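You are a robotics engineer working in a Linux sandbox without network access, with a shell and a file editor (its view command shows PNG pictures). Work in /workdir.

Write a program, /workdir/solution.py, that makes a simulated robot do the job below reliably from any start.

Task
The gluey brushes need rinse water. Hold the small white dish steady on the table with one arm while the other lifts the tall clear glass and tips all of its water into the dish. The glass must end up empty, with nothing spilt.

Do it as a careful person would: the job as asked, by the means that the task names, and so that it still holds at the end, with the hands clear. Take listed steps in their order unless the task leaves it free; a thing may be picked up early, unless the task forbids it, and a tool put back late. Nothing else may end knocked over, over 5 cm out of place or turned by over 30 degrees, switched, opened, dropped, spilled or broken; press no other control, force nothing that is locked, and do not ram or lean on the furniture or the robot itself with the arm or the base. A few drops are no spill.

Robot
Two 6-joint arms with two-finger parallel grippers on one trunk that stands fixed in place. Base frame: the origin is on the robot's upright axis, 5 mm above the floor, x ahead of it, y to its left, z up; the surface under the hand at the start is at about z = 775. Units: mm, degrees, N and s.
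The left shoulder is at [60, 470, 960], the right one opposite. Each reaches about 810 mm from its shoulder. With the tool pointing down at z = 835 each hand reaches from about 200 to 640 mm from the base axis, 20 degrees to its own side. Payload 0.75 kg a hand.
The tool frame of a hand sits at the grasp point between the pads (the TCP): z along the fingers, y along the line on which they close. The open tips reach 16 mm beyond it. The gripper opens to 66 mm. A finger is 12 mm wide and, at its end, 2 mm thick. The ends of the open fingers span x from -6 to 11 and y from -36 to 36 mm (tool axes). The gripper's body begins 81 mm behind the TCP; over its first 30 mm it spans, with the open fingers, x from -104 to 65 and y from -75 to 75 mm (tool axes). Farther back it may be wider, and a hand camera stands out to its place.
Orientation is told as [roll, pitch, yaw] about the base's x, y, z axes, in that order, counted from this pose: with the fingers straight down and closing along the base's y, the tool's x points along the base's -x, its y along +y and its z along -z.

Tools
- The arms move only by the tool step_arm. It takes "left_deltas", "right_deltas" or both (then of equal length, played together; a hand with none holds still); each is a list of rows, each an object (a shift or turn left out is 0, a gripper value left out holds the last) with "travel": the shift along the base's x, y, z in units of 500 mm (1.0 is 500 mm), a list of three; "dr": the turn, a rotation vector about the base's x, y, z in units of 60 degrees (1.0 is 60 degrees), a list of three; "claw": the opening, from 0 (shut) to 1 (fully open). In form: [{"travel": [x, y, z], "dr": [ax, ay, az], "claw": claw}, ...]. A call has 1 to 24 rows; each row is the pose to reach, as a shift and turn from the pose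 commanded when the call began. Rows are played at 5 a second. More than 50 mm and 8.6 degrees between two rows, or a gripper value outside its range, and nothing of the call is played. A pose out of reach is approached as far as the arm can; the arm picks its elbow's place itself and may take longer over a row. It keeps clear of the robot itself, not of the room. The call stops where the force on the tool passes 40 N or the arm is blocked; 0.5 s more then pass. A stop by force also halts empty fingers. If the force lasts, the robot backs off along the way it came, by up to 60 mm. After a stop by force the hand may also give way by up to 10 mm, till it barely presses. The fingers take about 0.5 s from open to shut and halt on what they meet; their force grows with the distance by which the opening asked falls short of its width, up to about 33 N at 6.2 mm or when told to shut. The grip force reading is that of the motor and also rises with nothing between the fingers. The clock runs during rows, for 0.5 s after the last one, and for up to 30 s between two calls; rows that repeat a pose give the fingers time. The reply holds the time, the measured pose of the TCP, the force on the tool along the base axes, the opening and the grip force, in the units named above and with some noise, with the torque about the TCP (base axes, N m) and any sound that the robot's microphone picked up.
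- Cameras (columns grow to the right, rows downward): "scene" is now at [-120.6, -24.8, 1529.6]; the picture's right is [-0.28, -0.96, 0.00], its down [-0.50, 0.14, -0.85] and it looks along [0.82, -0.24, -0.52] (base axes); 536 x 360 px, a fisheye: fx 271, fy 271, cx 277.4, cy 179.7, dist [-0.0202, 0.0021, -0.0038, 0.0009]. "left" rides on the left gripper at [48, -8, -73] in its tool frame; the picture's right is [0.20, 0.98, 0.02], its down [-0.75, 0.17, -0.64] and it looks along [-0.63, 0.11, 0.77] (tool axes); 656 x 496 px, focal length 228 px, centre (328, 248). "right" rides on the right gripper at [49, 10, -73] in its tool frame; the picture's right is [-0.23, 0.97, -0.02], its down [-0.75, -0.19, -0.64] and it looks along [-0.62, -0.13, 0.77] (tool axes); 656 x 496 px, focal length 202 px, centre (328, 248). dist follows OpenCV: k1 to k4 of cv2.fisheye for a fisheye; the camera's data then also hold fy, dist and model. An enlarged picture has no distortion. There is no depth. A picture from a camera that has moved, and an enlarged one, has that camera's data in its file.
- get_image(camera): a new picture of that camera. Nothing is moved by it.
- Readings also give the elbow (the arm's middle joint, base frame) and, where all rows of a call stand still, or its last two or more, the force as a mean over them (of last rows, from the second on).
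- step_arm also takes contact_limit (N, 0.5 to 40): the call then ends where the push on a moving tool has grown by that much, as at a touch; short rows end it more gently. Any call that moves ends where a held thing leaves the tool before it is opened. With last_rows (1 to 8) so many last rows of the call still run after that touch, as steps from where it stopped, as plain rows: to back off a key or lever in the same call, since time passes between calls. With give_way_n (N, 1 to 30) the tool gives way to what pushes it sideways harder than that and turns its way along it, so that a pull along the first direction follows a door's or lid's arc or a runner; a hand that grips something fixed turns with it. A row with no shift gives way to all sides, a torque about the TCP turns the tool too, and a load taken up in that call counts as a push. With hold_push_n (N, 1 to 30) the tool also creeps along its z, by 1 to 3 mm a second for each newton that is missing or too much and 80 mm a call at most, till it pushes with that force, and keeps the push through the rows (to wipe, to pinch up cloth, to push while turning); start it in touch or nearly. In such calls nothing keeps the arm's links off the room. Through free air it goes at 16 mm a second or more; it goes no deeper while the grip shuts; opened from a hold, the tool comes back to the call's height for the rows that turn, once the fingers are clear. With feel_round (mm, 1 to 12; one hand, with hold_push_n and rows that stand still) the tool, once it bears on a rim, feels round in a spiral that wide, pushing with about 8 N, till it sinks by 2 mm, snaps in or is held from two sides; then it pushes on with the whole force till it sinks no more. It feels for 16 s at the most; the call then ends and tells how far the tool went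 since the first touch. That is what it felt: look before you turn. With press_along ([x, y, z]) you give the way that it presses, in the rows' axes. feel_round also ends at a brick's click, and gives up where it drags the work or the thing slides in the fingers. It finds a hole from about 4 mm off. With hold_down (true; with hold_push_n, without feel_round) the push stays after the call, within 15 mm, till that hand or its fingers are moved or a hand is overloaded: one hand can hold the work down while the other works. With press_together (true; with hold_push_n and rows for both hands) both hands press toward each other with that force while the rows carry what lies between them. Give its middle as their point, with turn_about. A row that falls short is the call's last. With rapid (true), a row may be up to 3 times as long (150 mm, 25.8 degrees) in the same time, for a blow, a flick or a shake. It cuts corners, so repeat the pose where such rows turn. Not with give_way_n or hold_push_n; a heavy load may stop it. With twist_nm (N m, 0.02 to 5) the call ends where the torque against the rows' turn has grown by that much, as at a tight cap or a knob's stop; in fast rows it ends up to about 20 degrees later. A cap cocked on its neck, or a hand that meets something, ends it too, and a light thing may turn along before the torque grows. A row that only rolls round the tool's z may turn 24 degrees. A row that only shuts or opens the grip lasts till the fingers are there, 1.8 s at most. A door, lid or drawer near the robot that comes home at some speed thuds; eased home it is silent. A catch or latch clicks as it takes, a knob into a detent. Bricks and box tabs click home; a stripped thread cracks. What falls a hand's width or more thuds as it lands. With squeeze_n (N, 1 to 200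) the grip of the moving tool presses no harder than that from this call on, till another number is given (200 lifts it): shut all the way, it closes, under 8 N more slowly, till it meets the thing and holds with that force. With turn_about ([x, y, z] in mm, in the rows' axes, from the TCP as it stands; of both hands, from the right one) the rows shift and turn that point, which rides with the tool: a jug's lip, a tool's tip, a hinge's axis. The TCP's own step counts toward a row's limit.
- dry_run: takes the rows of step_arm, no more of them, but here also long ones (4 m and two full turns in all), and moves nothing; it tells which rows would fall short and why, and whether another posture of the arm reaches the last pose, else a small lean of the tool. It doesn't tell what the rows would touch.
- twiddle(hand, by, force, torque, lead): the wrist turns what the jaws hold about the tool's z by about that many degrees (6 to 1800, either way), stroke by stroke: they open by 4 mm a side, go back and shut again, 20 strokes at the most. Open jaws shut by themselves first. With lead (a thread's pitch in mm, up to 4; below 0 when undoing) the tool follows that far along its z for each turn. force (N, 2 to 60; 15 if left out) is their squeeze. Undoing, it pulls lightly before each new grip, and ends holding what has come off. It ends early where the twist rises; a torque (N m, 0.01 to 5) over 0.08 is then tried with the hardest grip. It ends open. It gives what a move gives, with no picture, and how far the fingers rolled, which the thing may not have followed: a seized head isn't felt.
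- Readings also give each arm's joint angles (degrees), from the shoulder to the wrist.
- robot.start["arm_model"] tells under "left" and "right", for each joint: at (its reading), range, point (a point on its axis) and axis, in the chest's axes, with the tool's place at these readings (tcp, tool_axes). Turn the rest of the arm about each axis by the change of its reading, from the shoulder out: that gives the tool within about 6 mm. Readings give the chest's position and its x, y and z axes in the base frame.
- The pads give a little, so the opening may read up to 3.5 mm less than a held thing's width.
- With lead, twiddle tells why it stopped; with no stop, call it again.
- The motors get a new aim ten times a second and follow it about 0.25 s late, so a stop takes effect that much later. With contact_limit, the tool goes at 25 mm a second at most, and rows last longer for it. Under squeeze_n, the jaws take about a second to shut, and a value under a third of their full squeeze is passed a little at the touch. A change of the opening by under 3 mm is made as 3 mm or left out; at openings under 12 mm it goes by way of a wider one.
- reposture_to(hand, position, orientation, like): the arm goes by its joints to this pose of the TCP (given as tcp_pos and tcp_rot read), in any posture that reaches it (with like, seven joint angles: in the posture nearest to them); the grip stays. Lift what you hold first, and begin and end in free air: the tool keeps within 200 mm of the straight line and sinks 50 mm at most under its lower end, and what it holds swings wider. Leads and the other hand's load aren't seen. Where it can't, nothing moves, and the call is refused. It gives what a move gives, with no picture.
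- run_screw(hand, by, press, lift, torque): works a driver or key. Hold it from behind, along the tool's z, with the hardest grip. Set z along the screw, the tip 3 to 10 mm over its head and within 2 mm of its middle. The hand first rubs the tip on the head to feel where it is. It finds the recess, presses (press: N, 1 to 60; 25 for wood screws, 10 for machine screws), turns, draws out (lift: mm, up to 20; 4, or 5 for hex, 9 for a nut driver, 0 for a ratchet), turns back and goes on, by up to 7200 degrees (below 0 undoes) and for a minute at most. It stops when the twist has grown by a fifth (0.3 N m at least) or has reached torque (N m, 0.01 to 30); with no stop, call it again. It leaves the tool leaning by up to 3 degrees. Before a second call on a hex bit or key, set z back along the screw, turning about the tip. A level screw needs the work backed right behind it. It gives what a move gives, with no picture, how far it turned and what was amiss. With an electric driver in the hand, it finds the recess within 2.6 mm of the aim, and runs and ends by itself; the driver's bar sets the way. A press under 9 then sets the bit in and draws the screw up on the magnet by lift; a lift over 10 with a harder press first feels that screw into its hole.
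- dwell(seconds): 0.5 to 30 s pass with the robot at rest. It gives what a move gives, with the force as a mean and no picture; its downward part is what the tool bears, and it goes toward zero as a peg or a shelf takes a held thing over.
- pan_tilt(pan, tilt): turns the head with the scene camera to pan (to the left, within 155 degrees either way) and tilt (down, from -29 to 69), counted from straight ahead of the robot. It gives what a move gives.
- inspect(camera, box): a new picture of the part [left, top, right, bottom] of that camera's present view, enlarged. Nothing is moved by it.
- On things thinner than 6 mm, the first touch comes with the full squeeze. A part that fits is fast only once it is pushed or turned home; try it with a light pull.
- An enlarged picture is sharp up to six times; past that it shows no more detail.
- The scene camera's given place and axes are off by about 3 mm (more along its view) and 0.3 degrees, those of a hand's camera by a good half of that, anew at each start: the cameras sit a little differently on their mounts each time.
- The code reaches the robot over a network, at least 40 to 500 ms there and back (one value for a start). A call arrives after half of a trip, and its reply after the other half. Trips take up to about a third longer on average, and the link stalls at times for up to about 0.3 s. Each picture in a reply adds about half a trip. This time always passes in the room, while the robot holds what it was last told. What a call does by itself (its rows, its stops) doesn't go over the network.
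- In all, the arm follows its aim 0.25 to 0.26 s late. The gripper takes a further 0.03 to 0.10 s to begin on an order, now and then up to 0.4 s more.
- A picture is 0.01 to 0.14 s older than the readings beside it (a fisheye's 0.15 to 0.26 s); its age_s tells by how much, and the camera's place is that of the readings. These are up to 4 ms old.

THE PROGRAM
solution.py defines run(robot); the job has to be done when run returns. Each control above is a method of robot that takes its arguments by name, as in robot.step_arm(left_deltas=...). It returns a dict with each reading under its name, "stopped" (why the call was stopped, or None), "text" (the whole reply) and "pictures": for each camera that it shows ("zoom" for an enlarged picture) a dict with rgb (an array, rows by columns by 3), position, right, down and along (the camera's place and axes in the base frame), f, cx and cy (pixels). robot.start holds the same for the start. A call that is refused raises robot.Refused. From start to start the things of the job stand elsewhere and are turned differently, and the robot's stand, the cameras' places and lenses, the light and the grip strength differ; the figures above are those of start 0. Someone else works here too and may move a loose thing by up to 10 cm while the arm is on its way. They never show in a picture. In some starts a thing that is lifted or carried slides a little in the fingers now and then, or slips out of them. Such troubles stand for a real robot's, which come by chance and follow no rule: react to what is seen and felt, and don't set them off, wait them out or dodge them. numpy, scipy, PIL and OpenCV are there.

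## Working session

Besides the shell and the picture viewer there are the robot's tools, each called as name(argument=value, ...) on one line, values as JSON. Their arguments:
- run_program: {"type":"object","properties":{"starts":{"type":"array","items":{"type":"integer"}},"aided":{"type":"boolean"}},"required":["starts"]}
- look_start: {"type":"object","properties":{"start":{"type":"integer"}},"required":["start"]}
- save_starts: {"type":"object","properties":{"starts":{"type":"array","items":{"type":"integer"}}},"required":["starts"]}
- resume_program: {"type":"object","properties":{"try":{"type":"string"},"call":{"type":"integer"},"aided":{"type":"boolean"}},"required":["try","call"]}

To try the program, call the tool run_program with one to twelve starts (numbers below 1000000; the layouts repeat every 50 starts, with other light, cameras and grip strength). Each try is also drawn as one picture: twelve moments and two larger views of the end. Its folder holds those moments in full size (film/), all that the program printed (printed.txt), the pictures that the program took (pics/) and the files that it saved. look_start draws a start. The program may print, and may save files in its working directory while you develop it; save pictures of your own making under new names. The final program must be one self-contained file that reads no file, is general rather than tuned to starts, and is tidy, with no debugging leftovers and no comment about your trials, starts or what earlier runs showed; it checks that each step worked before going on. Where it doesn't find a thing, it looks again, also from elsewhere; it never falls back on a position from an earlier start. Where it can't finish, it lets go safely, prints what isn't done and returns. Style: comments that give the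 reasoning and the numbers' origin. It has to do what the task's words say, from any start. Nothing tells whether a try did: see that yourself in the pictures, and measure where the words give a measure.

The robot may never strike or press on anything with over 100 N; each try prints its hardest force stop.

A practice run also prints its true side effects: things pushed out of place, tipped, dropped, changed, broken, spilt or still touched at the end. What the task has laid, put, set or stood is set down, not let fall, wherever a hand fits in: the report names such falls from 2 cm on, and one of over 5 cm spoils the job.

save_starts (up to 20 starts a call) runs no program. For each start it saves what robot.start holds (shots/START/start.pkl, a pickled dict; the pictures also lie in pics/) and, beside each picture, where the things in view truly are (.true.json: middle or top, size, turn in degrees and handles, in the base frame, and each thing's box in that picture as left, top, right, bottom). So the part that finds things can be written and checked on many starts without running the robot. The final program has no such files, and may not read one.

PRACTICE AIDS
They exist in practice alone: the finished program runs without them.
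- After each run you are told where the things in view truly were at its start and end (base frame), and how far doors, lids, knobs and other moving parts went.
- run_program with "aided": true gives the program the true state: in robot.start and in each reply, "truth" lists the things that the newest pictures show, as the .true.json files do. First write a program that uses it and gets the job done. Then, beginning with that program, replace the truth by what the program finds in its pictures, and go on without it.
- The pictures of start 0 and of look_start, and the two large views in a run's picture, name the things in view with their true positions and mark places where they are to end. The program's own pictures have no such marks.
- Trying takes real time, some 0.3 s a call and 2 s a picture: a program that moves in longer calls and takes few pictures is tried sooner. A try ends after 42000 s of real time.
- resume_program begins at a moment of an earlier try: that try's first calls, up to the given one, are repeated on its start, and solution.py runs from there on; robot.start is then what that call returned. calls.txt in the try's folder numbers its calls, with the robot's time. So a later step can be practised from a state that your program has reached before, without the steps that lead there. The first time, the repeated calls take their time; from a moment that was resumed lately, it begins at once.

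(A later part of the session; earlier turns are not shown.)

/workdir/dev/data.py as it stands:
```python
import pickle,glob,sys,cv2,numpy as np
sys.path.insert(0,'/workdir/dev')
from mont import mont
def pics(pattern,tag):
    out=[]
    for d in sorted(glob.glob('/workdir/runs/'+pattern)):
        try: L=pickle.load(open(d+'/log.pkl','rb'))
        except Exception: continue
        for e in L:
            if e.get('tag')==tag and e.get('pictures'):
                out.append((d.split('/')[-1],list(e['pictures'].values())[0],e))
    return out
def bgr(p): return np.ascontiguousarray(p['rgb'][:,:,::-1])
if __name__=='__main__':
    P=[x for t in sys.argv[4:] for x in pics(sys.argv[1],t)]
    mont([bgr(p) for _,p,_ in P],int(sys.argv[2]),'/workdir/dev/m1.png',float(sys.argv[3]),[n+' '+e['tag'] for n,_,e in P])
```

```bash
cd /workdir && sed -n 330,800p src/c_job.py; cat dev/tail.py
```

```text
    def free_left(self):
        """Stand the glass on the table if it is still carried, let go, back off and go to rest."""
        arm = self.left
        if self.held is not None and self.gripping():
            away = level(arm.place() + self.offset - self.dish)
            spot = level(self.dish) + unit(away) * max(np.linalg.norm(away), DISH_RADIUS + GLASS_RADIUS + 25)
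            stand = spot + (self.table + GLASS_HEIGHT) * UP - self.offset, self.skew.T @ UP, arm.pose()[1]
            place, axes = self.standing_pose(stand, CARRY_HEIGHT)
            arm.move(place, speed=40)  # up first: the heel swings down as a tipped glass is righted
            arm.move(place, axes, speed=80)
            self.set_down(stand)
        self.held = None
        place, axes = arm.pose()
        if place[2] < self.table + GLASS_HEIGHT:
            arm.grip(1)
            arm.move(place - (STAND_OFF + 4) * unit(level(axes[:, 2])) + 15 * UP, axes, speed=50)
        arm.withdraw(self.table + GRASP_HEIGHT + OVERHEAD)

    # Pouring.

    def roll(self):
        """How far the left hand is rolled about its fingers."""
        axes = self.left.pose()[1]
        return azimuth([-axes[2, 0], axes[2, 1]])

    def pour_pose(self, roll):
        """The left hand's pose at this roll: lip toward the dish, as low as lip and heel allow."""
        def glass_at(roll):
            top, axis = self.rim((self.offset, tool_axes(yaw, pitch, roll)))
            axis = self.skew @ axis
            return top + GLASS_RADIUS * unit(axis * axis[2] - UP), axis  # the lip is the rim's lowest point

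        heel = np.interp(roll, [50, 70], [CARRY_HEIGHT, HEEL_HEIGHT])
        yaw, pitch = azimuth(self.dish - self.left.shoulder), GRASP_PITCH
        for _ in range(4):  # place, yaw and pitch depend on each other, weakly
            lip, axis = glass_at(max(roll, 60))  # up to 60 degrees the glass turns on the spot, beside the dish
            place = self.dish - LIP_SHORT * unit(level(axis)) - lip
            lip, axis = glass_at(roll)
            place[2] = self.table + max(LIP_HEIGHT, heel + GLASS_HEIGHT * axis[2]) - lip[2]
            yaw = azimuth(place - self.left.shoulder)
            pitch = np.degrees(np.arcsin((self.table + WRIST_HEIGHT - place[2] - self.offset[2]) / HAND))
        return place, tool_axes(yaw, pitch, roll)

    def roll_by(self, degrees, rate):
        """Go along the pouring poses, joining them within the first half of the move."""
        start = self.roll()
        astray = self.left.place() - self.pour_pose(start)[0]
        poses = []
        for u in eased(max(abs(degrees) / rate, np.linalg.norm(astray) / 40)):
            place, axes = self.pour_pose(start + u * degrees)
            poses.append((place + max(0, 1 - 2 * u) * astray, axes))
        self.left.follow(poses)

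    def sight_rim(self):
        """Correct the left arm's readings by where the glass's mouth is seen. Returns the glass's tilt."""
        top, axis = self.rim()
        expected = top + self.offset
        seen, seen_axis, score = fit(self.close_up(expected - 20 * UP, 100), RIM, expected, self.skew @ axis, 10, 4)
        surprise = np.linalg.norm(seen - expected) if score > 0.4 else np.inf
        if surprise > 15 or not self.gripping():  # more than the arm sags over one move: has the glass slid?
            self.check_hold()
            top, axis = self.rim()
        if surprise > 35:
            raise Trouble("the glass's mouth is not where it should be")
        self.offset, self.skew = seen - top, swing(self.skew @ axis, seen_axis) @ self.skew
        return angle_between(seen_axis, UP)

    def aim(self):
        """Tip the glass to just short of pouring, with its lip seen over the dish. Returns its tilt."""
        self.sight_rim()
        self.roll_by(45, 25)
        tilt = self.sight_rim()
        self.check_dish()
        for allowed in (3, 4, 5, 6, 8):  # friction spoils small corrections, so the demand eases
            self.roll_by(READY_TILT - tilt, 15)
            tilt = self.sight_rim()
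            miss = np.linalg.norm(self.left.place() - self.pour_pose(self.roll())[0])
            if miss < allowed and abs(tilt - READY_TILT) < 3:
                return tilt
        raise Trouble("the glass's lip could not be brought over the dish")

    def pour(self):
        if not (self.steady and self.pinching()):
            self.free_right()
            self.hold_dish()
        self.take_glass()
        self.carry(*self.pour_pose(0))
        tilt = self.aim()
        # One call of 23 rows, so that no pause falls into the stream.
        tilts = np.interp(np.arange(0.2, POUR_SECONDS[-1] + 0.1, 0.2), POUR_SECONDS, POUR_TILTS)
        self.left.follow([self.pour_pose(roll) for roll in self.roll() - tilt + tilts])
        self.call("dwell", seconds=3)  # for the last drops
        if not self.gripping() or angle_between(self.skew @ self.rim()[1], UP) < 100:
            raise Trouble("the glass was not tipped past level")
        self.poured = True

    # The whole.

    def persist(self, step):
        """Try a step until it works, each time from a standing glass and a free left hand."""
        for _ in range(TRIES - 1):
            try:
                return step()
            except Trouble as trouble:
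                print(f"Trying again: {trouble}.")
                self.free_left()
        return step()

    def work(self):
        self.left.unfold()
        self.right.unfold()
        self.persist(self.pour)
        self.persist(self.put_back)

    def check_result(self):
        if not self.poured:
            raise Trouble("the water has not been poured into the dish")
        self.find_glass()
        self.find_dish()
        foot, pool = self.glass - (GLASS_HEIGHT - 10) * UP, self.dish - (DISH_HEIGHT - 12) * UP
        if shows_water(self.close_up(foot, 90), foot, GLASS_RADIUS):
            raise Trouble("the glass does not look empty")
        if not shows_water(self.close_up(pool, 90), pool, DISH_RADIUS):
            raise Trouble("no water shows in the dish")


def run(robot):
    job = Job(robot)
    undone = []
    # However far the work gets, the hands put things down and come clear.
    for step in (job.work, job.free_left, job.slide_dish_back, job.free_right, job.check_result):
        try:
            step()
        except Trouble as trouble:
            undone.append(str(trouble))
    print(f"Not done: {'; '.join(undone)}." if undone else "Done: the glass stands empty, its water is in the dish.")


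# ---------------- dev logging ----------------
import pickle as _pk, sys as _sys, traceback as _tb
_LOG=[]; _TR={}; _ST={}
def _where():
    f=_sys._getframe(2); n=[]
    while f:
        if f.f_code.co_filename.endswith('solution.py') and not f.f_code.co_name.startswith(('_','<')) and f.f_code.co_name not in('call','run','do','play','follow','look'): n.append(f.f_code.co_name)
        f=f.f_back
    return '/'.join(n[::-1])
class _Spy:
    def __init__(s,r): s._r=r; s.start=r.start; s.Refused=r.Refused; s._n=0
    def __getattr__(s,name):
        def _f(**k):
            r=getattr(s._r,name)(**k); s._n+=1
            for t in r.get('truth',[]) or []:
                if t['name'] in('tall glass','small dish'): _TR[t['name']]=dict(t,at=s._n)
            _ST.update({a:b for a,b in r.items() if a not in('pictures','truth','text')})
            _LOG.append(dict(start={a:b for a,b in s.start.items() if a!='pictures'} if s._n==1 else None,call=name,n=s._n,tag=_where(),T=dict(_TR),state=dict(_ST),pictures=r.get('pictures'),text=r['text'],stopped=r.get('stopped')))
            return r
        return _f
_fit=fit
def fit(view,stages,top,axis,*a,**k):
    r=_fit(view,stages,top,axis,*a,**k)
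    kind=next(n for n,v in globals().items() if v is stages)
    _LOG.append(dict(call='fit',tag=_where(),kind=kind,picture=view.picture,guess=(top,axis,*a),result=r,T=dict(_TR),state=dict(_ST))); return r
_scan=scan
def scan(view,outline,middle,half):
    r=_scan(view,outline,middle,half); _LOG.append(dict(call='scan',tag=_where(),what=outline.__name__,picture=view.picture,middle=middle,result=r,T=dict(_TR),state=dict(_ST))); return r
_follow=Arm.follow
def _fol(s,poses,**k):
    a=s.joints_for(*s.pose()); _follow(s,poses,**k); e=s.joints_for(*s.pose())
    _LOG.append(dict(call='move',tag=_where(),side=s.side,start=a,goal=s.joints_for(*poses[-1]),end=e,command=s.command,miss=s.pose()[0]-poses[-1][0],T=dict(_TR),state=dict(_ST)))
Arm.follow=_fol
def _tinit(s,*a): Exception.__init__(s,*a); _LOG.append(dict(call='trouble',tag=_where(),text=str(a),state=dict(_ST),T=dict(_TR)))
Trouble.__init__=_tinit
def dbg_before(j): j.look('right')
def dbg_after(j): j.look('right')
_aim=Job.aim
def _aim2(j):
    r=_aim(j); dbg_before(j); _LOG.append(dict(call='aim',tag='aim',table=j.table,dish=j.dish,offset=j.offset,rim=j.rim(),skew=j.skew,T=dict(_TR),state=dict(_ST))); return r
Job.aim=_aim2
_pour=Job.pour
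def _pour2(j):
    _pour(j); dbg_after(j); _LOG.append(dict(call='poured',tag='poured',T=dict(_TR),state=dict(_ST)))
Job.pour=_pour2
_run=run
def run(robot):
    try: _run(_Spy(robot))
    except Exception as e: print('CRASH',repr(e),[(f.name,f.lineno) for f in _tb.extract_tb(e.__traceback__)][2:])
    finally: _pk.dump(_LOG,open('log.pkl','wb'))
```

```bash
cd /workdir && ls runs | tail -12; cat dev/log.py; cat dev/summ.py; python3 dev/summ.py '029*'; cat runs/029_start16/printed.txt
```

```text
025_start0
026_start0
027_start0
028_start0
029_start1
029_start10
029_start16
029_start18
029_start25
029_start29
029_start3
029_start5
import pickle,sys,numpy as np
from scipy.spatial.transform import Rotation as Rot
np.set_printoptions(precision=1,suppress=True,linewidth=200)
L=pickle.load(open('/workdir/runs/'+sys.argv[1]+'/log.pkl','rb'))
flt=sys.argv[2] if len(sys.argv)>2 else ''
def v(x,p=0): return '['+' '.join(f'{a:.{p}f}' for a in x)+']'
def tr(e,n):
    t=e['T'].get(n); return f"{n[6].upper()}{v(t['centre'][:2])} z{t['foot_top_z'][0]:.0f} t{t['tilt']:.0f}" if t else ''
n=0
for e in L:
    n=e.get('n',n); s=e['state']
    if not any(f in e['tag'] for f in flt.split(',')): continue
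    h='right' if 'dish' in e['tag'] else 'left'; T=tr(e,'small dish' if h=='right' else 'tall glass')
    tag='/'.join(e['tag'].split('/')[-2:]); pre=f"{n} {s['time']:.0f}s {tag}"
    if e['call']=='move': print(pre,'miss',v(e['miss']),'lag',v((e['end']-e['command'])[:3],1),'F',v(s[h+'_ft_force']),s[h+"_opening"],s[h+"_gripper_force"],T)
    elif e['call']=='fit':
        t,a,sc=e['result'][:3]; g=e['guess']; x=''
        if e['kind']=='GLASS_FROM_SIDE':
            A=Rot.from_euler('xyz',s['left_tcp_rot'],degrees=True).as_matrix()@np.diag([-1,1,-1]); x='inhand'+v(A.T@(t-s['left_tcp_pos']),1)+v(np.degrees(A.T@a)[1:],1)
        print(pre,'FIT',f'{sc:.2f}',v(t),'d',v(t-g[0],1),f'tilt {np.degrees(np.arccos(a[2])):.1f}',x,T)
    elif e['call']=='trouble': print(pre,'TROUBLE',e['text'])
    elif 'n' not in e: pass
    elif e['stopped'] or 'out of reach' in e['text']: print(pre,'STOP',e['stopped'],[l for l in e['text'].split('\n') if 'reach' in l])
    elif e['tag'].endswith(('grip','touch_down')): print(pre,v(s[h+'_tcp_pos'],1),'F',v(s[h+'_ft_force']),s[h+"_opening"],s[h+"_gripper_force"],T)
import pickle,sys,glob,numpy as np
def v(x,p=0): return '['+' '.join(f'{a:.{p}f}' for a in x)+']'
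UP=np.array([0,0,1.]); unit=lambda a:a/np.linalg.norm(a)
for d in sorted(glob.glob('/workdir/runs/'+sys.argv[1])):
    L=pickle.load(open(d+'/log.pkl','rb')); o=d.split('/')[-1]+f" {L[-1]['state']['time']:.0f}s"
    for e in L:
        if e['call']=='aim': A=e; h=unit((e['skew']@e['rim'][1])*[1,1,0])
        if e['call'] in('aim','poured') and e['T']:
            g,D=e['T']['tall glass'],e['T']['small dish']; t=np.radians(g['tilt']); a=h*np.sin(t)+UP*np.cos(t); tz=D['centre'][2]-14.5
            top=g['centre']+75*a; lip=top+31*unit(a*a[2]-UP); r=lip-D['centre']
            o+=f" | t{g['tilt']} lip {r@h:.0f},{r@np.cross(UP,h):.0f},{lip[2]-tz:.0f}"
            if e['call']=='aim': o+=f" err top{v(e['rim'][0]+e['offset']-top)} dish{v(e['dish']-D['centre']-14.5*UP)} dt{D['tilt']}"
            else: o+=f" dt{D['tilt']} w{e['state']['left_joint angles'][5]:.0f}"
    print(o)
029_start1 119s | t73 lip -15,-1,69 err top[2 -6 7] dish[-2 -6 8] dt0 | t109 lip -12,16,24 dt0 w-18
029_start10 120s | t72 lip -19,-1,67 err top[-6 2 3] dish[-7 3 4] dt0 | t110 lip -11,18,26 dt0 w-14
029_start16 128s
029_start18 126s | t72 lip -15,2,68 err top[-0 -6 1] dish[0 -7 -0] dt0 | t110 lip -18,21,22 dt0 w-12
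029_start25 117s | t72 lip -16,-3,77 err top[1 2 -5] dish[-5 2 1] dt0 | t109 lip -8,18,31 dt0 w-24
029_start29 122s | t73 lip -15,-4,69 err top[0 -4 -3] dish[-5 -3 1] dt0 | t110 lip -11,13,27 dt0 w-16
029_start3 114s | t72 lip -16,-1,70 err top[5 -2 -1] dish[4 -2 0] dt2 | t111 lip -12,18,33 dt1 w-30
029_start5 159s
Trying again: the dish is not where it was.
Trying again: the left arm stopped (stopped in row 4 (left hand): the force on the tool passed its limit at 40 N (the readings are from after the stop); the commanded pose is now the measured one).
Not done: the left arm stopped (stopped in row 6 (left hand): the force on the tool passed its limit at 40 N (the readings are from after the stop); the commanded pose is now the measured one); the left arm stopped (stopped in row 7 (left hand): the force on the tool passed its limit at 40 N (the readings are from after the stop); the commanded pose is now the measured one); the water has not been poured into the dish.
```

```bash
cd /workdir && cat dev/fits.py dev/seq.py dev/wet.py dev/vt.py dev/res.py; ls runs/029_start16 | head -30
```

```text
exec(open('/workdir/dev/vt.py').read())
# usage: fits.py runpattern tagfilter cols scale [slice]
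ims=[];lab=[]
for d in sorted(glob.glob('runs/'+sys.argv[1])):
    E=[e for e in pickle.load(open(d+'/log.pkl','rb')) if e['call']=='fit' and any(f in e['tag'] for f in sys.argv[2].split(','))]
    if len(sys.argv)>5: E=eval('E['+sys.argv[5]+']')
    for e in E:
        o=globals()[e['kind']][0][0]; o=(lambda eye:[ring(31,20)]) if o is rim_outline else o
        ims.append(draw(View(e['picture']),o,*e['result'][:2])); lab.append(d.split('start')[1]+' '+e['tag'].split('/')[-2]+f" {e['result'][2]:.2f}")
mont(ims,int(sys.argv[3]),'dev/m1.png',float(sys.argv[4]),lab)
import sys; sys.path.insert(0,'/workdir/dev')
from data import *
# seq.py pattern tagsubstr cols scale [slice]
P=[]
for d in sorted(glob.glob('/workdir/runs/'+sys.argv[1])):
    E=[e for e in pickle.load(open(d+'/log.pkl','rb')) if e.get('pictures') and any(f in e['tag'] for f in sys.argv[2].split(','))]
    if len(sys.argv)>5: E=eval('E['+sys.argv[5]+']')
    P+=[(d.split('/')[-1].replace('start',''),list(e['pictures'].values())[0],e) for e in E]
mont([bgr(p) for _,p,_ in P],int(sys.argv[3]),'/workdir/dev/m1.png',float(sys.argv[4]),[n+f" {e['state']['time']:.1f}s t{e['T'].get('tall glass',{}).get('tilt','')}" for n,_,e in P])
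import sys; sys.path.insert(0,'/workdir/dev')
from data import *
ims=[];lab=[]
for d in sorted(glob.glob('/workdir/runs/'+sys.argv[1])):
    L=pickle.load(open(d+'/log.pkl','rb'))
    A=[e for e in L if e['tag'].endswith('dbg_after')]
    if not A: continue
    im=bgr(A[-1]['pictures']['right'])[0:330,90:590].astype(np.float32)
    m=np.median(im,axis=(0,1)); im=np.clip((im/m-1)*330+170,0,255).astype(np.uint8)
    ims.append(im); lab.append(d.split('/')[-1])
mont(ims,int(sys.argv[2]),'/workdir/dev/m1.png',float(sys.argv[3]),lab)
import sys,time; sys.path.insert(0,'dev')
from data import *
exec(open('src/a_motion.py').read()); exec(open('src/b_vision.py').read())
np.set_printoptions(precision=1,suppress=True,linewidth=200)
def top(e,n):
    t=e['T'][n]; return np.array([*t['centre'][:2],t['foot_top_z'][0]+(150 if n=='tall glass' else 29)])
def draw(v,outline,t,a,im=None,col=(0,0,255)):
    im=bgr(v.picture).copy() if im is None else im
    m,_=trace(v,outline,t[None],a[None])
    for q in m[0]: cv2.circle(im,(int(q[0]*16),int(q[1]*16)),20,col,-1,cv2.LINE_AA,4)
    return im
"""res.py RUN N 'code' : build solution.py that restores the Job after call N of RUN and executes code with j=Job"""
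import sys,pickle,os,textwrap,numpy as np
run,N,code=sys.argv[1],int(sys.argv[2]),sys.argv[3]
if os.path.exists(code): code=open(code).read()
code='\n'.join(sys.argv[4:]+[code])
cache=f'/workdir/runs/{run}/state{N}.txt'
if not os.path.exists(cache):
    src=open(f'/workdir/runs/{run}/solution.py').read().split('# ---------------- dev logging')[0]
    G={}; exec(src,G)
    L=[e for e in pickle.load(open(f'/workdir/runs/{run}/log.pkl','rb')) if 'n' in e]
    class Stop(BaseException): pass
    class Fake:
        class Refused(Exception): pass
        start=dict(L[0].get('start') or pickle.load(open('/workdir/shots/'+run.split('start')[1]+'/start.pkl','rb'))); i=0
        def __getattr__(s,name):
            def f(**k):
                if s.i>=N: raise Stop
                e=L[s.i]; s.i+=1; assert e['call']==name,(e['call'],name,s.i)
                return dict(e['state'],pictures=e['pictures'],text=e['text'],stopped=e['stopped'])
            return f
    j=G['Job'](Fake())
    try: j.do()
    except Stop: pass
    S={k:v for k,v in vars(j).items() if k not in('robot','state','left','right','scene')}
    A={s:{k:v for k,v in vars(getattr(j,s)).items() if k!='rig'} for s in('left','right')}
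    np.set_printoptions(precision=10,threshold=100000)
    open(cache,'w').write(repr((S,A)))
body=''.join(open('/workdir/src/'+f).read() for f in('a_motion.py','b_vision.py','c_job.py'))
body+=f'''

def run(robot):
    from numpy import array
    _S,_A={open(cache).read()}
    j=Job(robot); vars(j).update(_S); vars(j.left).update(_A['left']); vars(j.right).update(_A['right'])
    j.scene=j.look('scene')
{textwrap.indent(code,'    ')}
'''+open('/workdir/dev/tail.py').read()
compile(body,'x','exec'); open('/workdir/solution.py','w').write(body)
calls.txt
film
film.png
log.pkl
pics
printed.txt
solution.py
```

```bash
cd /workdir && python3 dev/log.py 029_start16 take_glass,carry,aim,free_left,pour | grep -v hold_dish | cut -c1-200 | tail -50
```

```text
3 8s free_right/grip [500.7 507.7 1035.6] F [15 1 -2] 65.9 0.0 L[413 225] z788 t0
8 9s find/glass_near FIT 0.76 [408 226 939] d [-13.9 -5.8 13.5] tilt 0.0  D[345 -260] z788 t0
11 9s find/dish_near FIT 0.57 [341 -256 818] d [-1.5 0.3 0.0] tilt 0.0  D[345 -260] z788 t0
16 23s free_right/grip [500.7 507.7 1035.6] F [15 1 -3] 65.9 0.0 L[413 225] z788 t0
17 24s withdraw/move miss [1 -1 2] lag [-0.4 1.6 0.7] F [14 0 -3] 65.9 0.2 L[413 225] z788 t0
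18 28s withdraw/sweep miss [0 -0 1] lag [-0.1 1.3 0.8] F [15 0 -3] 65.9 0.1 L[413 225] z788 t0
21 28s find/glass_near FIT 0.75 [408 226 939] d [-1.9 -1.8 0.0] tilt 0.0  D[328 -334] z788 t0
24 28s find/dish_near FIT 0.56 [324 -329 818] d [2.1 -0.5 0.0] tilt 0.0  D[328 -334] z788 t0
35 53s check_dish/dish_near FIT 0.56 [322 -201 818] d [-1.9 -1.2 0.0] tilt 0.0  D[327 -205] z788 t0
38 53s find/glass_near FIT 0.76 [408 226 938] d [-1.8 -1.8 -0.2] tilt 0.0  L[413 225] z788 t0
40 60s take_glass/sweep miss [-3 1 1] lag [-0.1 1.3 -0.1] F [11 -9 -4] 65.9 0.1 L[413 225] z788 t0
41 60s take_glass/glass_near FIT 0.76 [408 226 938] d [-0.2 -0.1 0.1] tilt 0.0  L[413 225] z788 t0
42 63s take_glass/move miss [1 0 5] lag [-0.3 -0.4 -0.2] F [1 -3 11] 65.9 0.1 L[413 225] z788 t0
43 63s take_glass/glass_near FIT 0.76 [408 226 939] d [-0.6 -0.2 0.6] tilt 0.0  L[413 225] z788 t0
44 66s take_glass/move miss [1 1 0] lag [0.0 -0.1 0.6] F [-6 1 12] 65.9 0.0 L[413 225] z788 t0
45 66s take_glass/glass_from_hand FIT 0.40 [424 218 934] d [15.7 -8.1 -3.9] tilt 4.3 inhand[-64.0 0.6 73.3][-2.6 -6.4] L[413 225] z788 t0
46 68s take_glass/move miss [1 0 -1] lag [-0.0 -0.0 0.5] F [-8 3 4] 65.9 0.2 L[413 225] z788 t0
47 68s take_glass/glass_from_hand FIT 0.45 [416 223 929] d [-8.0 4.8 -5.3] tilt 3.8 inhand[-71.2 -0.8 44.7][0.1 -11.2] L[413 225] z788 t0
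48 72s take_glass/move miss [1 2 1] lag [0.2 -0.1 0.5] F [-8 4 7] 65.9 0.0 L[413 225] z788 t0
49 74s take_glass/grip [416.8 228.9 859.7] F [-5 1 11] 59.8 33.1 L[414 225] z788 t0
50 74s measure_hold/glass_from_hand FIT 0.47 [417 224 931] d [0.9 0.7 1.4] tilt 3.5 inhand[-69.9 0.0 -12.9][0.4 -10.9] L[414 225] z788 t0
51 76s take_glass/move miss [0 2 -8] lag [0.0 2.1 -0.1] F [9 -5 -21] 59.4 32.8 L[414 228] z816 t2
52 76s measure_hold/glass_from_hand FIT 0.44 [419 226 960] d [-1.1 0.0 1.0] tilt 3.7 inhand[-70.7 -0.5 -14.1][0.2 -11.4] L[414 228] z816 t2
53 80s pour/carry miss [-1 2 -3] lag [0.2 0.3 0.9] F [-9 9 4] 59.4 32.5 L[441 139] z815 t2
54 80s measure_hold/glass_from_hand FIT 0.45 [445 140 960] d [1.0 -0.6 0.7] tilt 1.9 inhand[-71.6 -0.3 -13.1][0.3 -11.0] L[441 139] z815 t2
55 84s pour/carry miss [1 1 -1] lag [0.3 0.5 0.9] F [-9 10 4] 59.4 33.0 L[453 40] z819 t3
56 84s measure_hold/glass_from_hand FIT 0.49 [455 42 963] d [-0.4 0.1 -1.4] tilt 1.0 inhand[-70.1 -0.6 -13.2][0.5 -11.1] L[452 39] z818 t3
57 87s pour/carry miss [-2 -1 -2] lag [0.0 0.7 1.0] F [-10 15 4] 58.0 27.3 L[438 -63] z816 t7
58 87s measure_hold/glass_from_hand FIT 0.46 [440 -56 963] d [-5.1 6.8 -1.3] tilt 3.7 inhand[-67.5 -0.8 -21.4][0.1 -12.3] L[438 -63] z816 t7
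59 91s pour/carry miss [0 1 -3] lag [0.1 0.8 1.2] F [-12 22 2] 58.0 27.2 L[413 -168] z817 t9
60 91s measure_hold/glass_from_hand FIT 0.53 [414 -159 962] d [-0.5 0.5 -2.1] tilt 6.4 inhand[-65.4 -1.0 -21.9][-0.0 -12.9] L[413 -168] z817 t9
61 91s aim/sight_rim FIT 0.86 [406 -155 969] d [1.0 1.9 -1.1] tilt 8.5  L[413 -168] z817 t9
62 96s aim/roll_by miss [-1 1 -5] lag [0.1 2.2 0.2] F [3 -4 -4] 56.9 32.7 L[415 -176] z813 t43
63 96s aim/sight_rim FIT 0.95 [368 -188 944] d [4.1 0.0 -4.9] tilt 42.9  L[415 -176] z813 t43
64 96s check_dish/dish_near FIT 0.62 [323 -200 817] d [0.8 0.5 0.0] tilt 0.0  D[327 -204] z788 t0
65 100s aim/roll_by miss [-1 -0 -6] lag [0.0 1.5 1.0] F [-9 19 -1] 56.9 32.5 L[413 -171] z799 t70
66 100s aim/sight_rim FIT 0.88 [349 -195 886] d [-0.1 -3.9 1.5] tilt 68.9  L[413 -171] z799 t70
67 103s aim/roll_by miss [-2 0 -12] lag [-0.2 3.3 1.0] F [6 -11 -12] 56.9 32.5 L[412 -167] z792 t72
68 103s aim/sight_rim FIT 0.87 [349 -192 871] d [2.1 -1.3 -2.7] tilt 71.1  L[412 -167] z792 t72
69 105s aim/roll_by STOP stopped in row 4 (left hand): the force on the tool passed its limit at 40 N (the readings are from after the stop); the commanded pose is now the measured one []
69 105s roll_by/check TROUBLE ('the left arm stopped (stopped in row 4 (left hand): the force on the tool passed its limit at 40 N (the readings are from after the stop); the commanded pose is now the
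70 108s free_left/move STOP stopped in row 6 (left hand): the force on the tool passed its limit at 40 N (the readings are from after the stop); the commanded pose is now the measured one []
70 108s move/check TROUBLE ('the left arm stopped (stopped in row 6 (left hand): the force on the tool passed its limit at 40 N (the readings are from after the stop); the commanded pose is now the me
71 110s free_left/move STOP stopped in row 7 (left hand): the force on the tool passed its limit at 40 N (the readings are from after the stop); the commanded pose is now the measured one []
71 110s move/check TROUBLE ('the left arm stopped (stopped in row 7 (left hand): the force on the tool passed its limit at 40 N (the readings are from after the stop); the commanded pose is now the me
```

View /workdir/runs/029_start16/film.png

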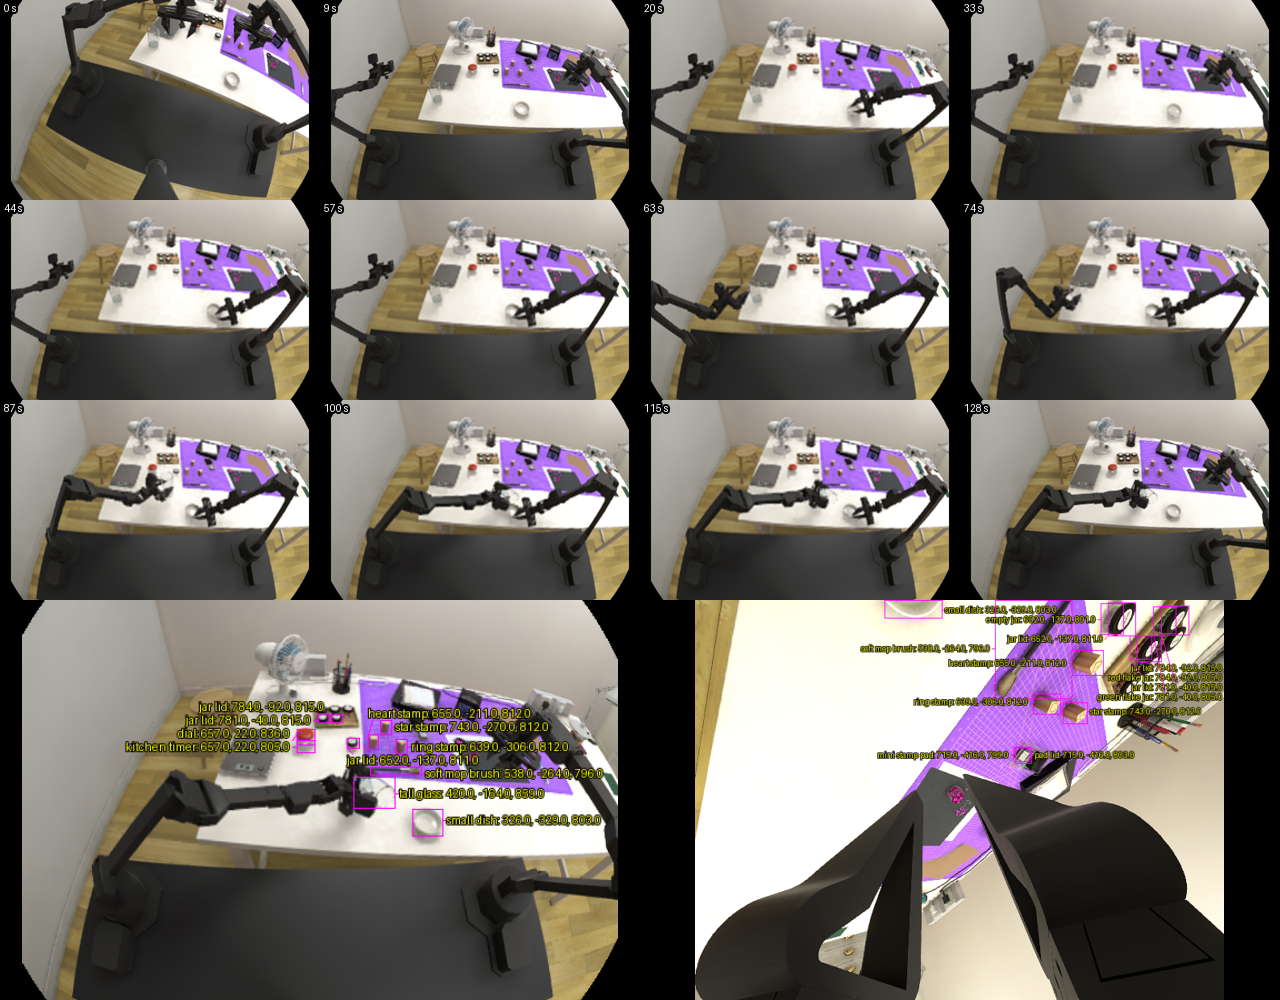

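```bash
cd /workdir && python3 - <<'E'
import pickle,numpy as np
np.set_printoptions(precision=1,suppress=True,linewidth=200)
L=pickle.load(open('runs/029_start16/log.pkl','rb'))
for e in L:
    s=e['state']
    if e.get('n',0)>=51 and e['call']=='step_arm' and e['n']<=72:
        print(e['n'],e['tag'].split('/')[-1],np.array(s['left_tcp_pos']),np.array(s['left_joint angles']),np.array(s['left_ft_force']),s['left_ft_torque'])
    if e['call']=='move' and e['side']=='left' and s['time']>85: print('    goal',e['goal'],'end',e['end'],'cmd',e['command'])
print([e for e in L if e.get('n')==69][0]['text'])
E
sed -n 69,71p runs/029_start16/calls.txt | cut -c1-900
```

```text
51 move [417.2 231.2 888.2] [ 33.8  18.4   0.  145.1  -0.1 -58.9  -2.3] [  9.   -4.9 -21. ] [-0.19, -0.45, -0.09]
53 carry [444.2 143.1 887.4] [ 40.4  26.    0.  129.4   0.  -52.8  -1.7] [-9.1  9.   4.1] [-0.32, -0.25, 0.03]
55 carry [457.   43.5 891.5] [ 47.   33.9   0.  111.6  -0.3 -44.8  -1.3] [-8.9  9.9  4.2] [-0.04, -0.11, -0.05]
57 carry [446.9 -63.8 892.8] [ 54.1  43.7   0.   91.4   0.  -36.4  -0.4] [-10.   15.4   4. ] [-0.36, -0.29, -0.06]
    goal [-53.8  43.4  91.5   0.2 -36.3   0.5] end [-54.1  43.6  91.6   0.  -36.5   0.3] cmd [-54.1  42.9  90.6   0.1 -36.8   0.5]
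59 carry [ 422.1 -170.5  895. ] [ 60.5  56.3   0.   65.6  -0.2 -25.3  -0.6] [-11.9  22.3   2.4] [-0.4, -0.27, -0.06]
    goal [-60.6  56.1  65.6  -0.  -25.   -0. ] end [-60.5  56.2  65.8   0.4 -25.3   0.3] cmd [-60.6  55.4  64.5   0.1 -25.3   0.5]
62 roll_by [ 420.7 -183.8  895.3] [ 61.1  58.5   0.   60.9  -0.2 -22.7 -45.3] [ 3.2 -3.8 -3.9] [-0.23, -0.12, -0.08]
    goal [-61.   58.2  60.7   0.  -23.   45.7] end [-61.1  58.4  61.1   0.3 -22.8  45.1] cmd [-61.2  56.2  60.9  -0.  -23.1  45.9]
65 roll_by [ 416.2 -179.   861.2] [ 61.3  58.5   0.   60.3   0.9 -11.3 -75.7] [-9.2 19.1 -0.8] [-0.43, -0.23, -0.06]
    goal [-61.2  57.7  60.7   0.  -11.3  74.5] end [-61.3  58.4  60.5  -0.4 -11.4  75.1] cmd [-61.3  56.9  59.5  -0.  -11.6  75.2]
67 roll_by [ 414.7 -174.5  851.3] [ 61.2  58.5   0.   61.6   1.4 -11.5 -79. ] [  6.3 -11.  -12. ] [-0.24, -0.05, -0.05]
    goal [-61.   57.3  61.9   0.  -11.3  77.9] end [-61.2  58.4  61.8  -1.  -11.5  78.6] cmd [-61.1  55.1  60.8  -0.  -11.5  78. ]
69 roll_by [ 415.1 -169.8  844. ] [ 61.   58.4   0.   62.6   0.6 -11.3 -78. ] [-3.1  7.7 -0.7] [-0.45, -0.17, -0.01]
70 move [ 421.7 -170.7  847.6] [ 60.5  58.5   0.   60.2  -2.7  -6.9 -74.7] [ 3.1 -7.9  0.5] [0.3, 0.3, 0.06]
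71 move [ 424.  -170.2  850.4] [ 60.2  58.3   0.   58.5 -11.8  -2.9 -65.2] [ 1.7 -7.7  0.1] [0.43, 0.19, 0.03]
72 move [ 423.9 -170.4  849.6] [ 60.2  58.3   0.   58.6  -9.7  -3.  -67.1] [ 2.4 -7.7 -0.2] [0.49, 0.23, 0.07]
time: 105.4
left_tcp_pos: [415.1, -169.8, 844.0]
left_tcp_rot: [69.8, -11.8, -146.6]
left_ft_force: [-3.1, 7.7, -0.7]
left_ft_torque: [-0.45, -0.17, -0.01]
left_opening: 56.9
left_gripper_force: 33.0
left_joint angles: [61.0, 58.4, 0.0, 62.6, 0.6, -11.3, -78.0]
left_elbow: [199.0, 218.9, 1065.9]
right_tcp_pos: [299.8, -210.3, 821.2]
right_tcp_rot: [22.8, 34.4, -68.7]
right_ft_force: [-0.2, 0.7, -1.4]
right_ft_torque: [-0.1, -0.17, -0.09]
right_opening: 6.1
right_gripper_force: 6.5
right_joint angles: [33.2, 11.0, 0.0, 143.3, 104.0, 26.4, 11.0]
right_elbow: [157.0, -407.1, 1243.1]
left joints allow a turn about the tool's z of: [100.0, -250.0]
chest position: [0.1, -0.1, 959.8]
chest axes: [[1.0, 0.0, 0.0], [0.0, 1.0, 0.0], [0.0, 0.0, 1.0]]
head pan, tilt: [-0.1, 52.0]
stops so far: 1, the hardest at 40 N
stopped in row 4 (left hand): the force on the tool passed its limit at 40 N (the readings are from after the stop); the commanded pose is now the measured one
69 105.4 s step_arm
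70 107.6 s step_arm
71 109.7 s step_arm
```

```bash
cd /workdir && cat > dev/fr.py <<'E'
import pickle,sys,glob,numpy as np
np.set_printoptions(precision=1,suppress=True,linewidth=200)
for d in sorted(glob.glob('runs/'+sys.argv[1])):
    L=pickle.load(open(d+'/log.pkl','rb')); o=[]
    for e in L:
        if e['call']=='move' and e['side']=='left':
            dq=e['end']-e['start']; lag=e['end']-e['command']; F=np.array(e['state']['left_ft_force'])
            if dq[1]<-0.5: o.append(f"{e['start'][1]:.0f}>{e['end'][1]:.0f}/{e['end'][2]:.0f}: {lag[1]:.1f},{lag[2]:.1f} F{np.linalg.norm(F):.0f}")
    M=[e for e in L if e['call']=='move' and e['side']=='left']
    e=max(M,key=lambda e:e['end'][1]*(e['end'][1]-e['start'][1]>0.3)); lag=e['end']-e['command']
    print(d[5:],' | '.join(o),f" || down {e['end'][1]:.0f}/{e['end'][2]:.0f}: {lag[1]:.1f},{lag[2]:.1f} F{np.linalg.norm(e['state']['left_ft_force']):.0f}")
E
python3 dev/fr.py '029*'; python3 dev/fr.py '020*'
```

```text
029_start1 32>25/135: 2.6,0.2 F20 | 55>52/77: 3.8,0.2 F27 | 51>40/100: 3.4,0.0 F23 | 40>31/119: 3.0,0.0 F21 | 31>23/135: 2.7,-0.1 F19 | 32>25/148: 2.2,-0.3 F15 | 25>-9/146: 1.7,0.6 F13 | -9>-11/138: 1.4,0.6 F11  || down 55/71: 3.5,0.3 F26
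029_start10 -9>-17/154: 1.4,0.1 F15 | 31>23/144: 2.1,0.1 F20 | 23>22/144: 2.4,0.8 F14 | 59>56/68: 3.8,-0.0 F30 | 55>40/100: 3.5,0.1 F23 | 40>28/123: 3.0,-0.2 F21 | 28>18/144: 2.1,-0.0 F20 | 27>20/156: 1.5,-0.2 F16 | 20>-18/151: 1.6,0.9 F12  || down 59/60: 3.6,0.1 F33
029_start16 -9>-22/156: 1.3,-0.1 F15 | 27>18/145: 2.1,-0.1 F23  || down 58/61: 2.2,0.2 F6
029_start18 -9>-11/146: 1.5,-0.0 F15 | 28>21/138: 2.3,0.0 F21 | 21>21/137: 2.5,0.9 F15 | 57>54/71: 4.1,-0.3 F30 | 54>53/70: 4.1,0.6 F15 | 53>38/97: 3.4,-0.1 F24 | 38>28/118: 3.1,-0.3 F22 | 28>18/137: 2.9,-0.1 F21 | 18>15/135: 2.4,1.0 F16 | 15>3/149: 1.9,-0.2 F17 | 3>-16/142: 1.6,0.9 F13  || down 57/63: 2.7,0.0 F5
029_start25 33>27/124: 3.0,-0.0 F21 | 46>45/89: 3.6,0.1 F24 | 47>44/90: 3.5,-0.0 F26 | 44>34/108: 3.1,0.1 F21 | 34>26/123: 2.8,-0.0 F21 | 33>24/139: 2.1,-0.2 F16 | 24>-1/137: 1.8,0.9 F12 | -1>-11/138: 1.7,0.1 F16  || down 47/84: 0.9,0.2 F7
029_start29 -9>-15/150: 0.6,-0.0 F13 | 29>23/141: 2.5,-0.1 F21 | 23>21/141: 2.6,-0.1 F17 | 53>51/74: 0.8,1.2 F23 | 55>51/74: 3.8,-0.1 F24 | 52>39/101: 3.5,0.2 F23 | 39>28/122: 2.8,0.1 F19 | 28>21/141: 2.4,-0.1 F19 | 30>23/154: 1.4,-0.3 F18 | 23>-12/152: 1.4,0.8 F13  || down 55/67: 4.0,0.2 F20
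029_start3 31>26/122: 2.1,0.7 F12 | 40>35/110: 3.6,-0.6 F22 | 35>33/111: 3.2,-0.1 F22 | 51>47/85: 3.7,0.0 F27 | 50>47/87: 3.6,-0.1 F27 | 48>36/111: 3.5,-0.5 F21 | 35>24/127: 2.1,-0.4 F16 | 24>6/124: 1.9,0.6 F11 | 6>-10/138: 2.1,0.1 F13  || down 51/78: 0.5,1.4 F23
029_start5 24>17/160: 1.6,-0.3 F19 | 17>-22/157: 1.0,1.0 F16 | 24>17/160: 1.3,-0.4 F16 | 17>-22/156: 1.1,1.0 F16 | 24>18/160: 2.4,-0.5 F17 | 18>-23/156: 1.2,1.1 F15 | 36>33/153: 2.2,-0.6 F15 | 33>-12/154: 1.7,0.8 F16 | 24>17/160: 1.8,-0.2 F20 | 17>-21/157: 0.9,1.0 F15  || down 36/139: -0.3,0.6 F15
020_start0 31>25/133: 2.8,0.0 F23 | 50>47/83: 3.9,0.1 F26 | 51>49/81: 3.8,-0.1 F28 | 48>35/110: 3.3,0.0 F24 | 35>26/133: 2.8,-0.0 F21 | 32>24/146: 2.0,-0.3 F18 | 24>-4/146: 2.0,0.9 F15 | -4>-11/138: 1.8,0.7 F14  || down 51/76: 3.8,0.1 F31
020_start12 38>34/111: 3.6,-0.2 F21 | 34>32/112: 3.1,0.1 F19 | 40>39/103: 3.5,-0.1 F18 | 39>38/103: 0.8,0.7 F12 | 40>38/103: 3.3,-0.1 F21 | 39>32/112: 3.2,0.1 F20 | 38>29/127: 2.4,-0.1 F16 | 29>6/125: 1.9,1.1 F10 | 6>-11/137: 1.6,-0.2 F15  || down 40/100: 3.5,-0.0 F21Traceback (most recent call last):
  File "/workdir/dev/fr.py", line 10, in <module>
    e=max(M,key=lambda e:e['end'][1]*(e['end'][1]-e['start'][1]>0.3)); lag=e['end']-e['command']
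ValueError: max() iterable argument is empty
```

```bash
cd /workdir && python3 dev/wet.py '029*' 3 0.9
```

```text
(no output)
```

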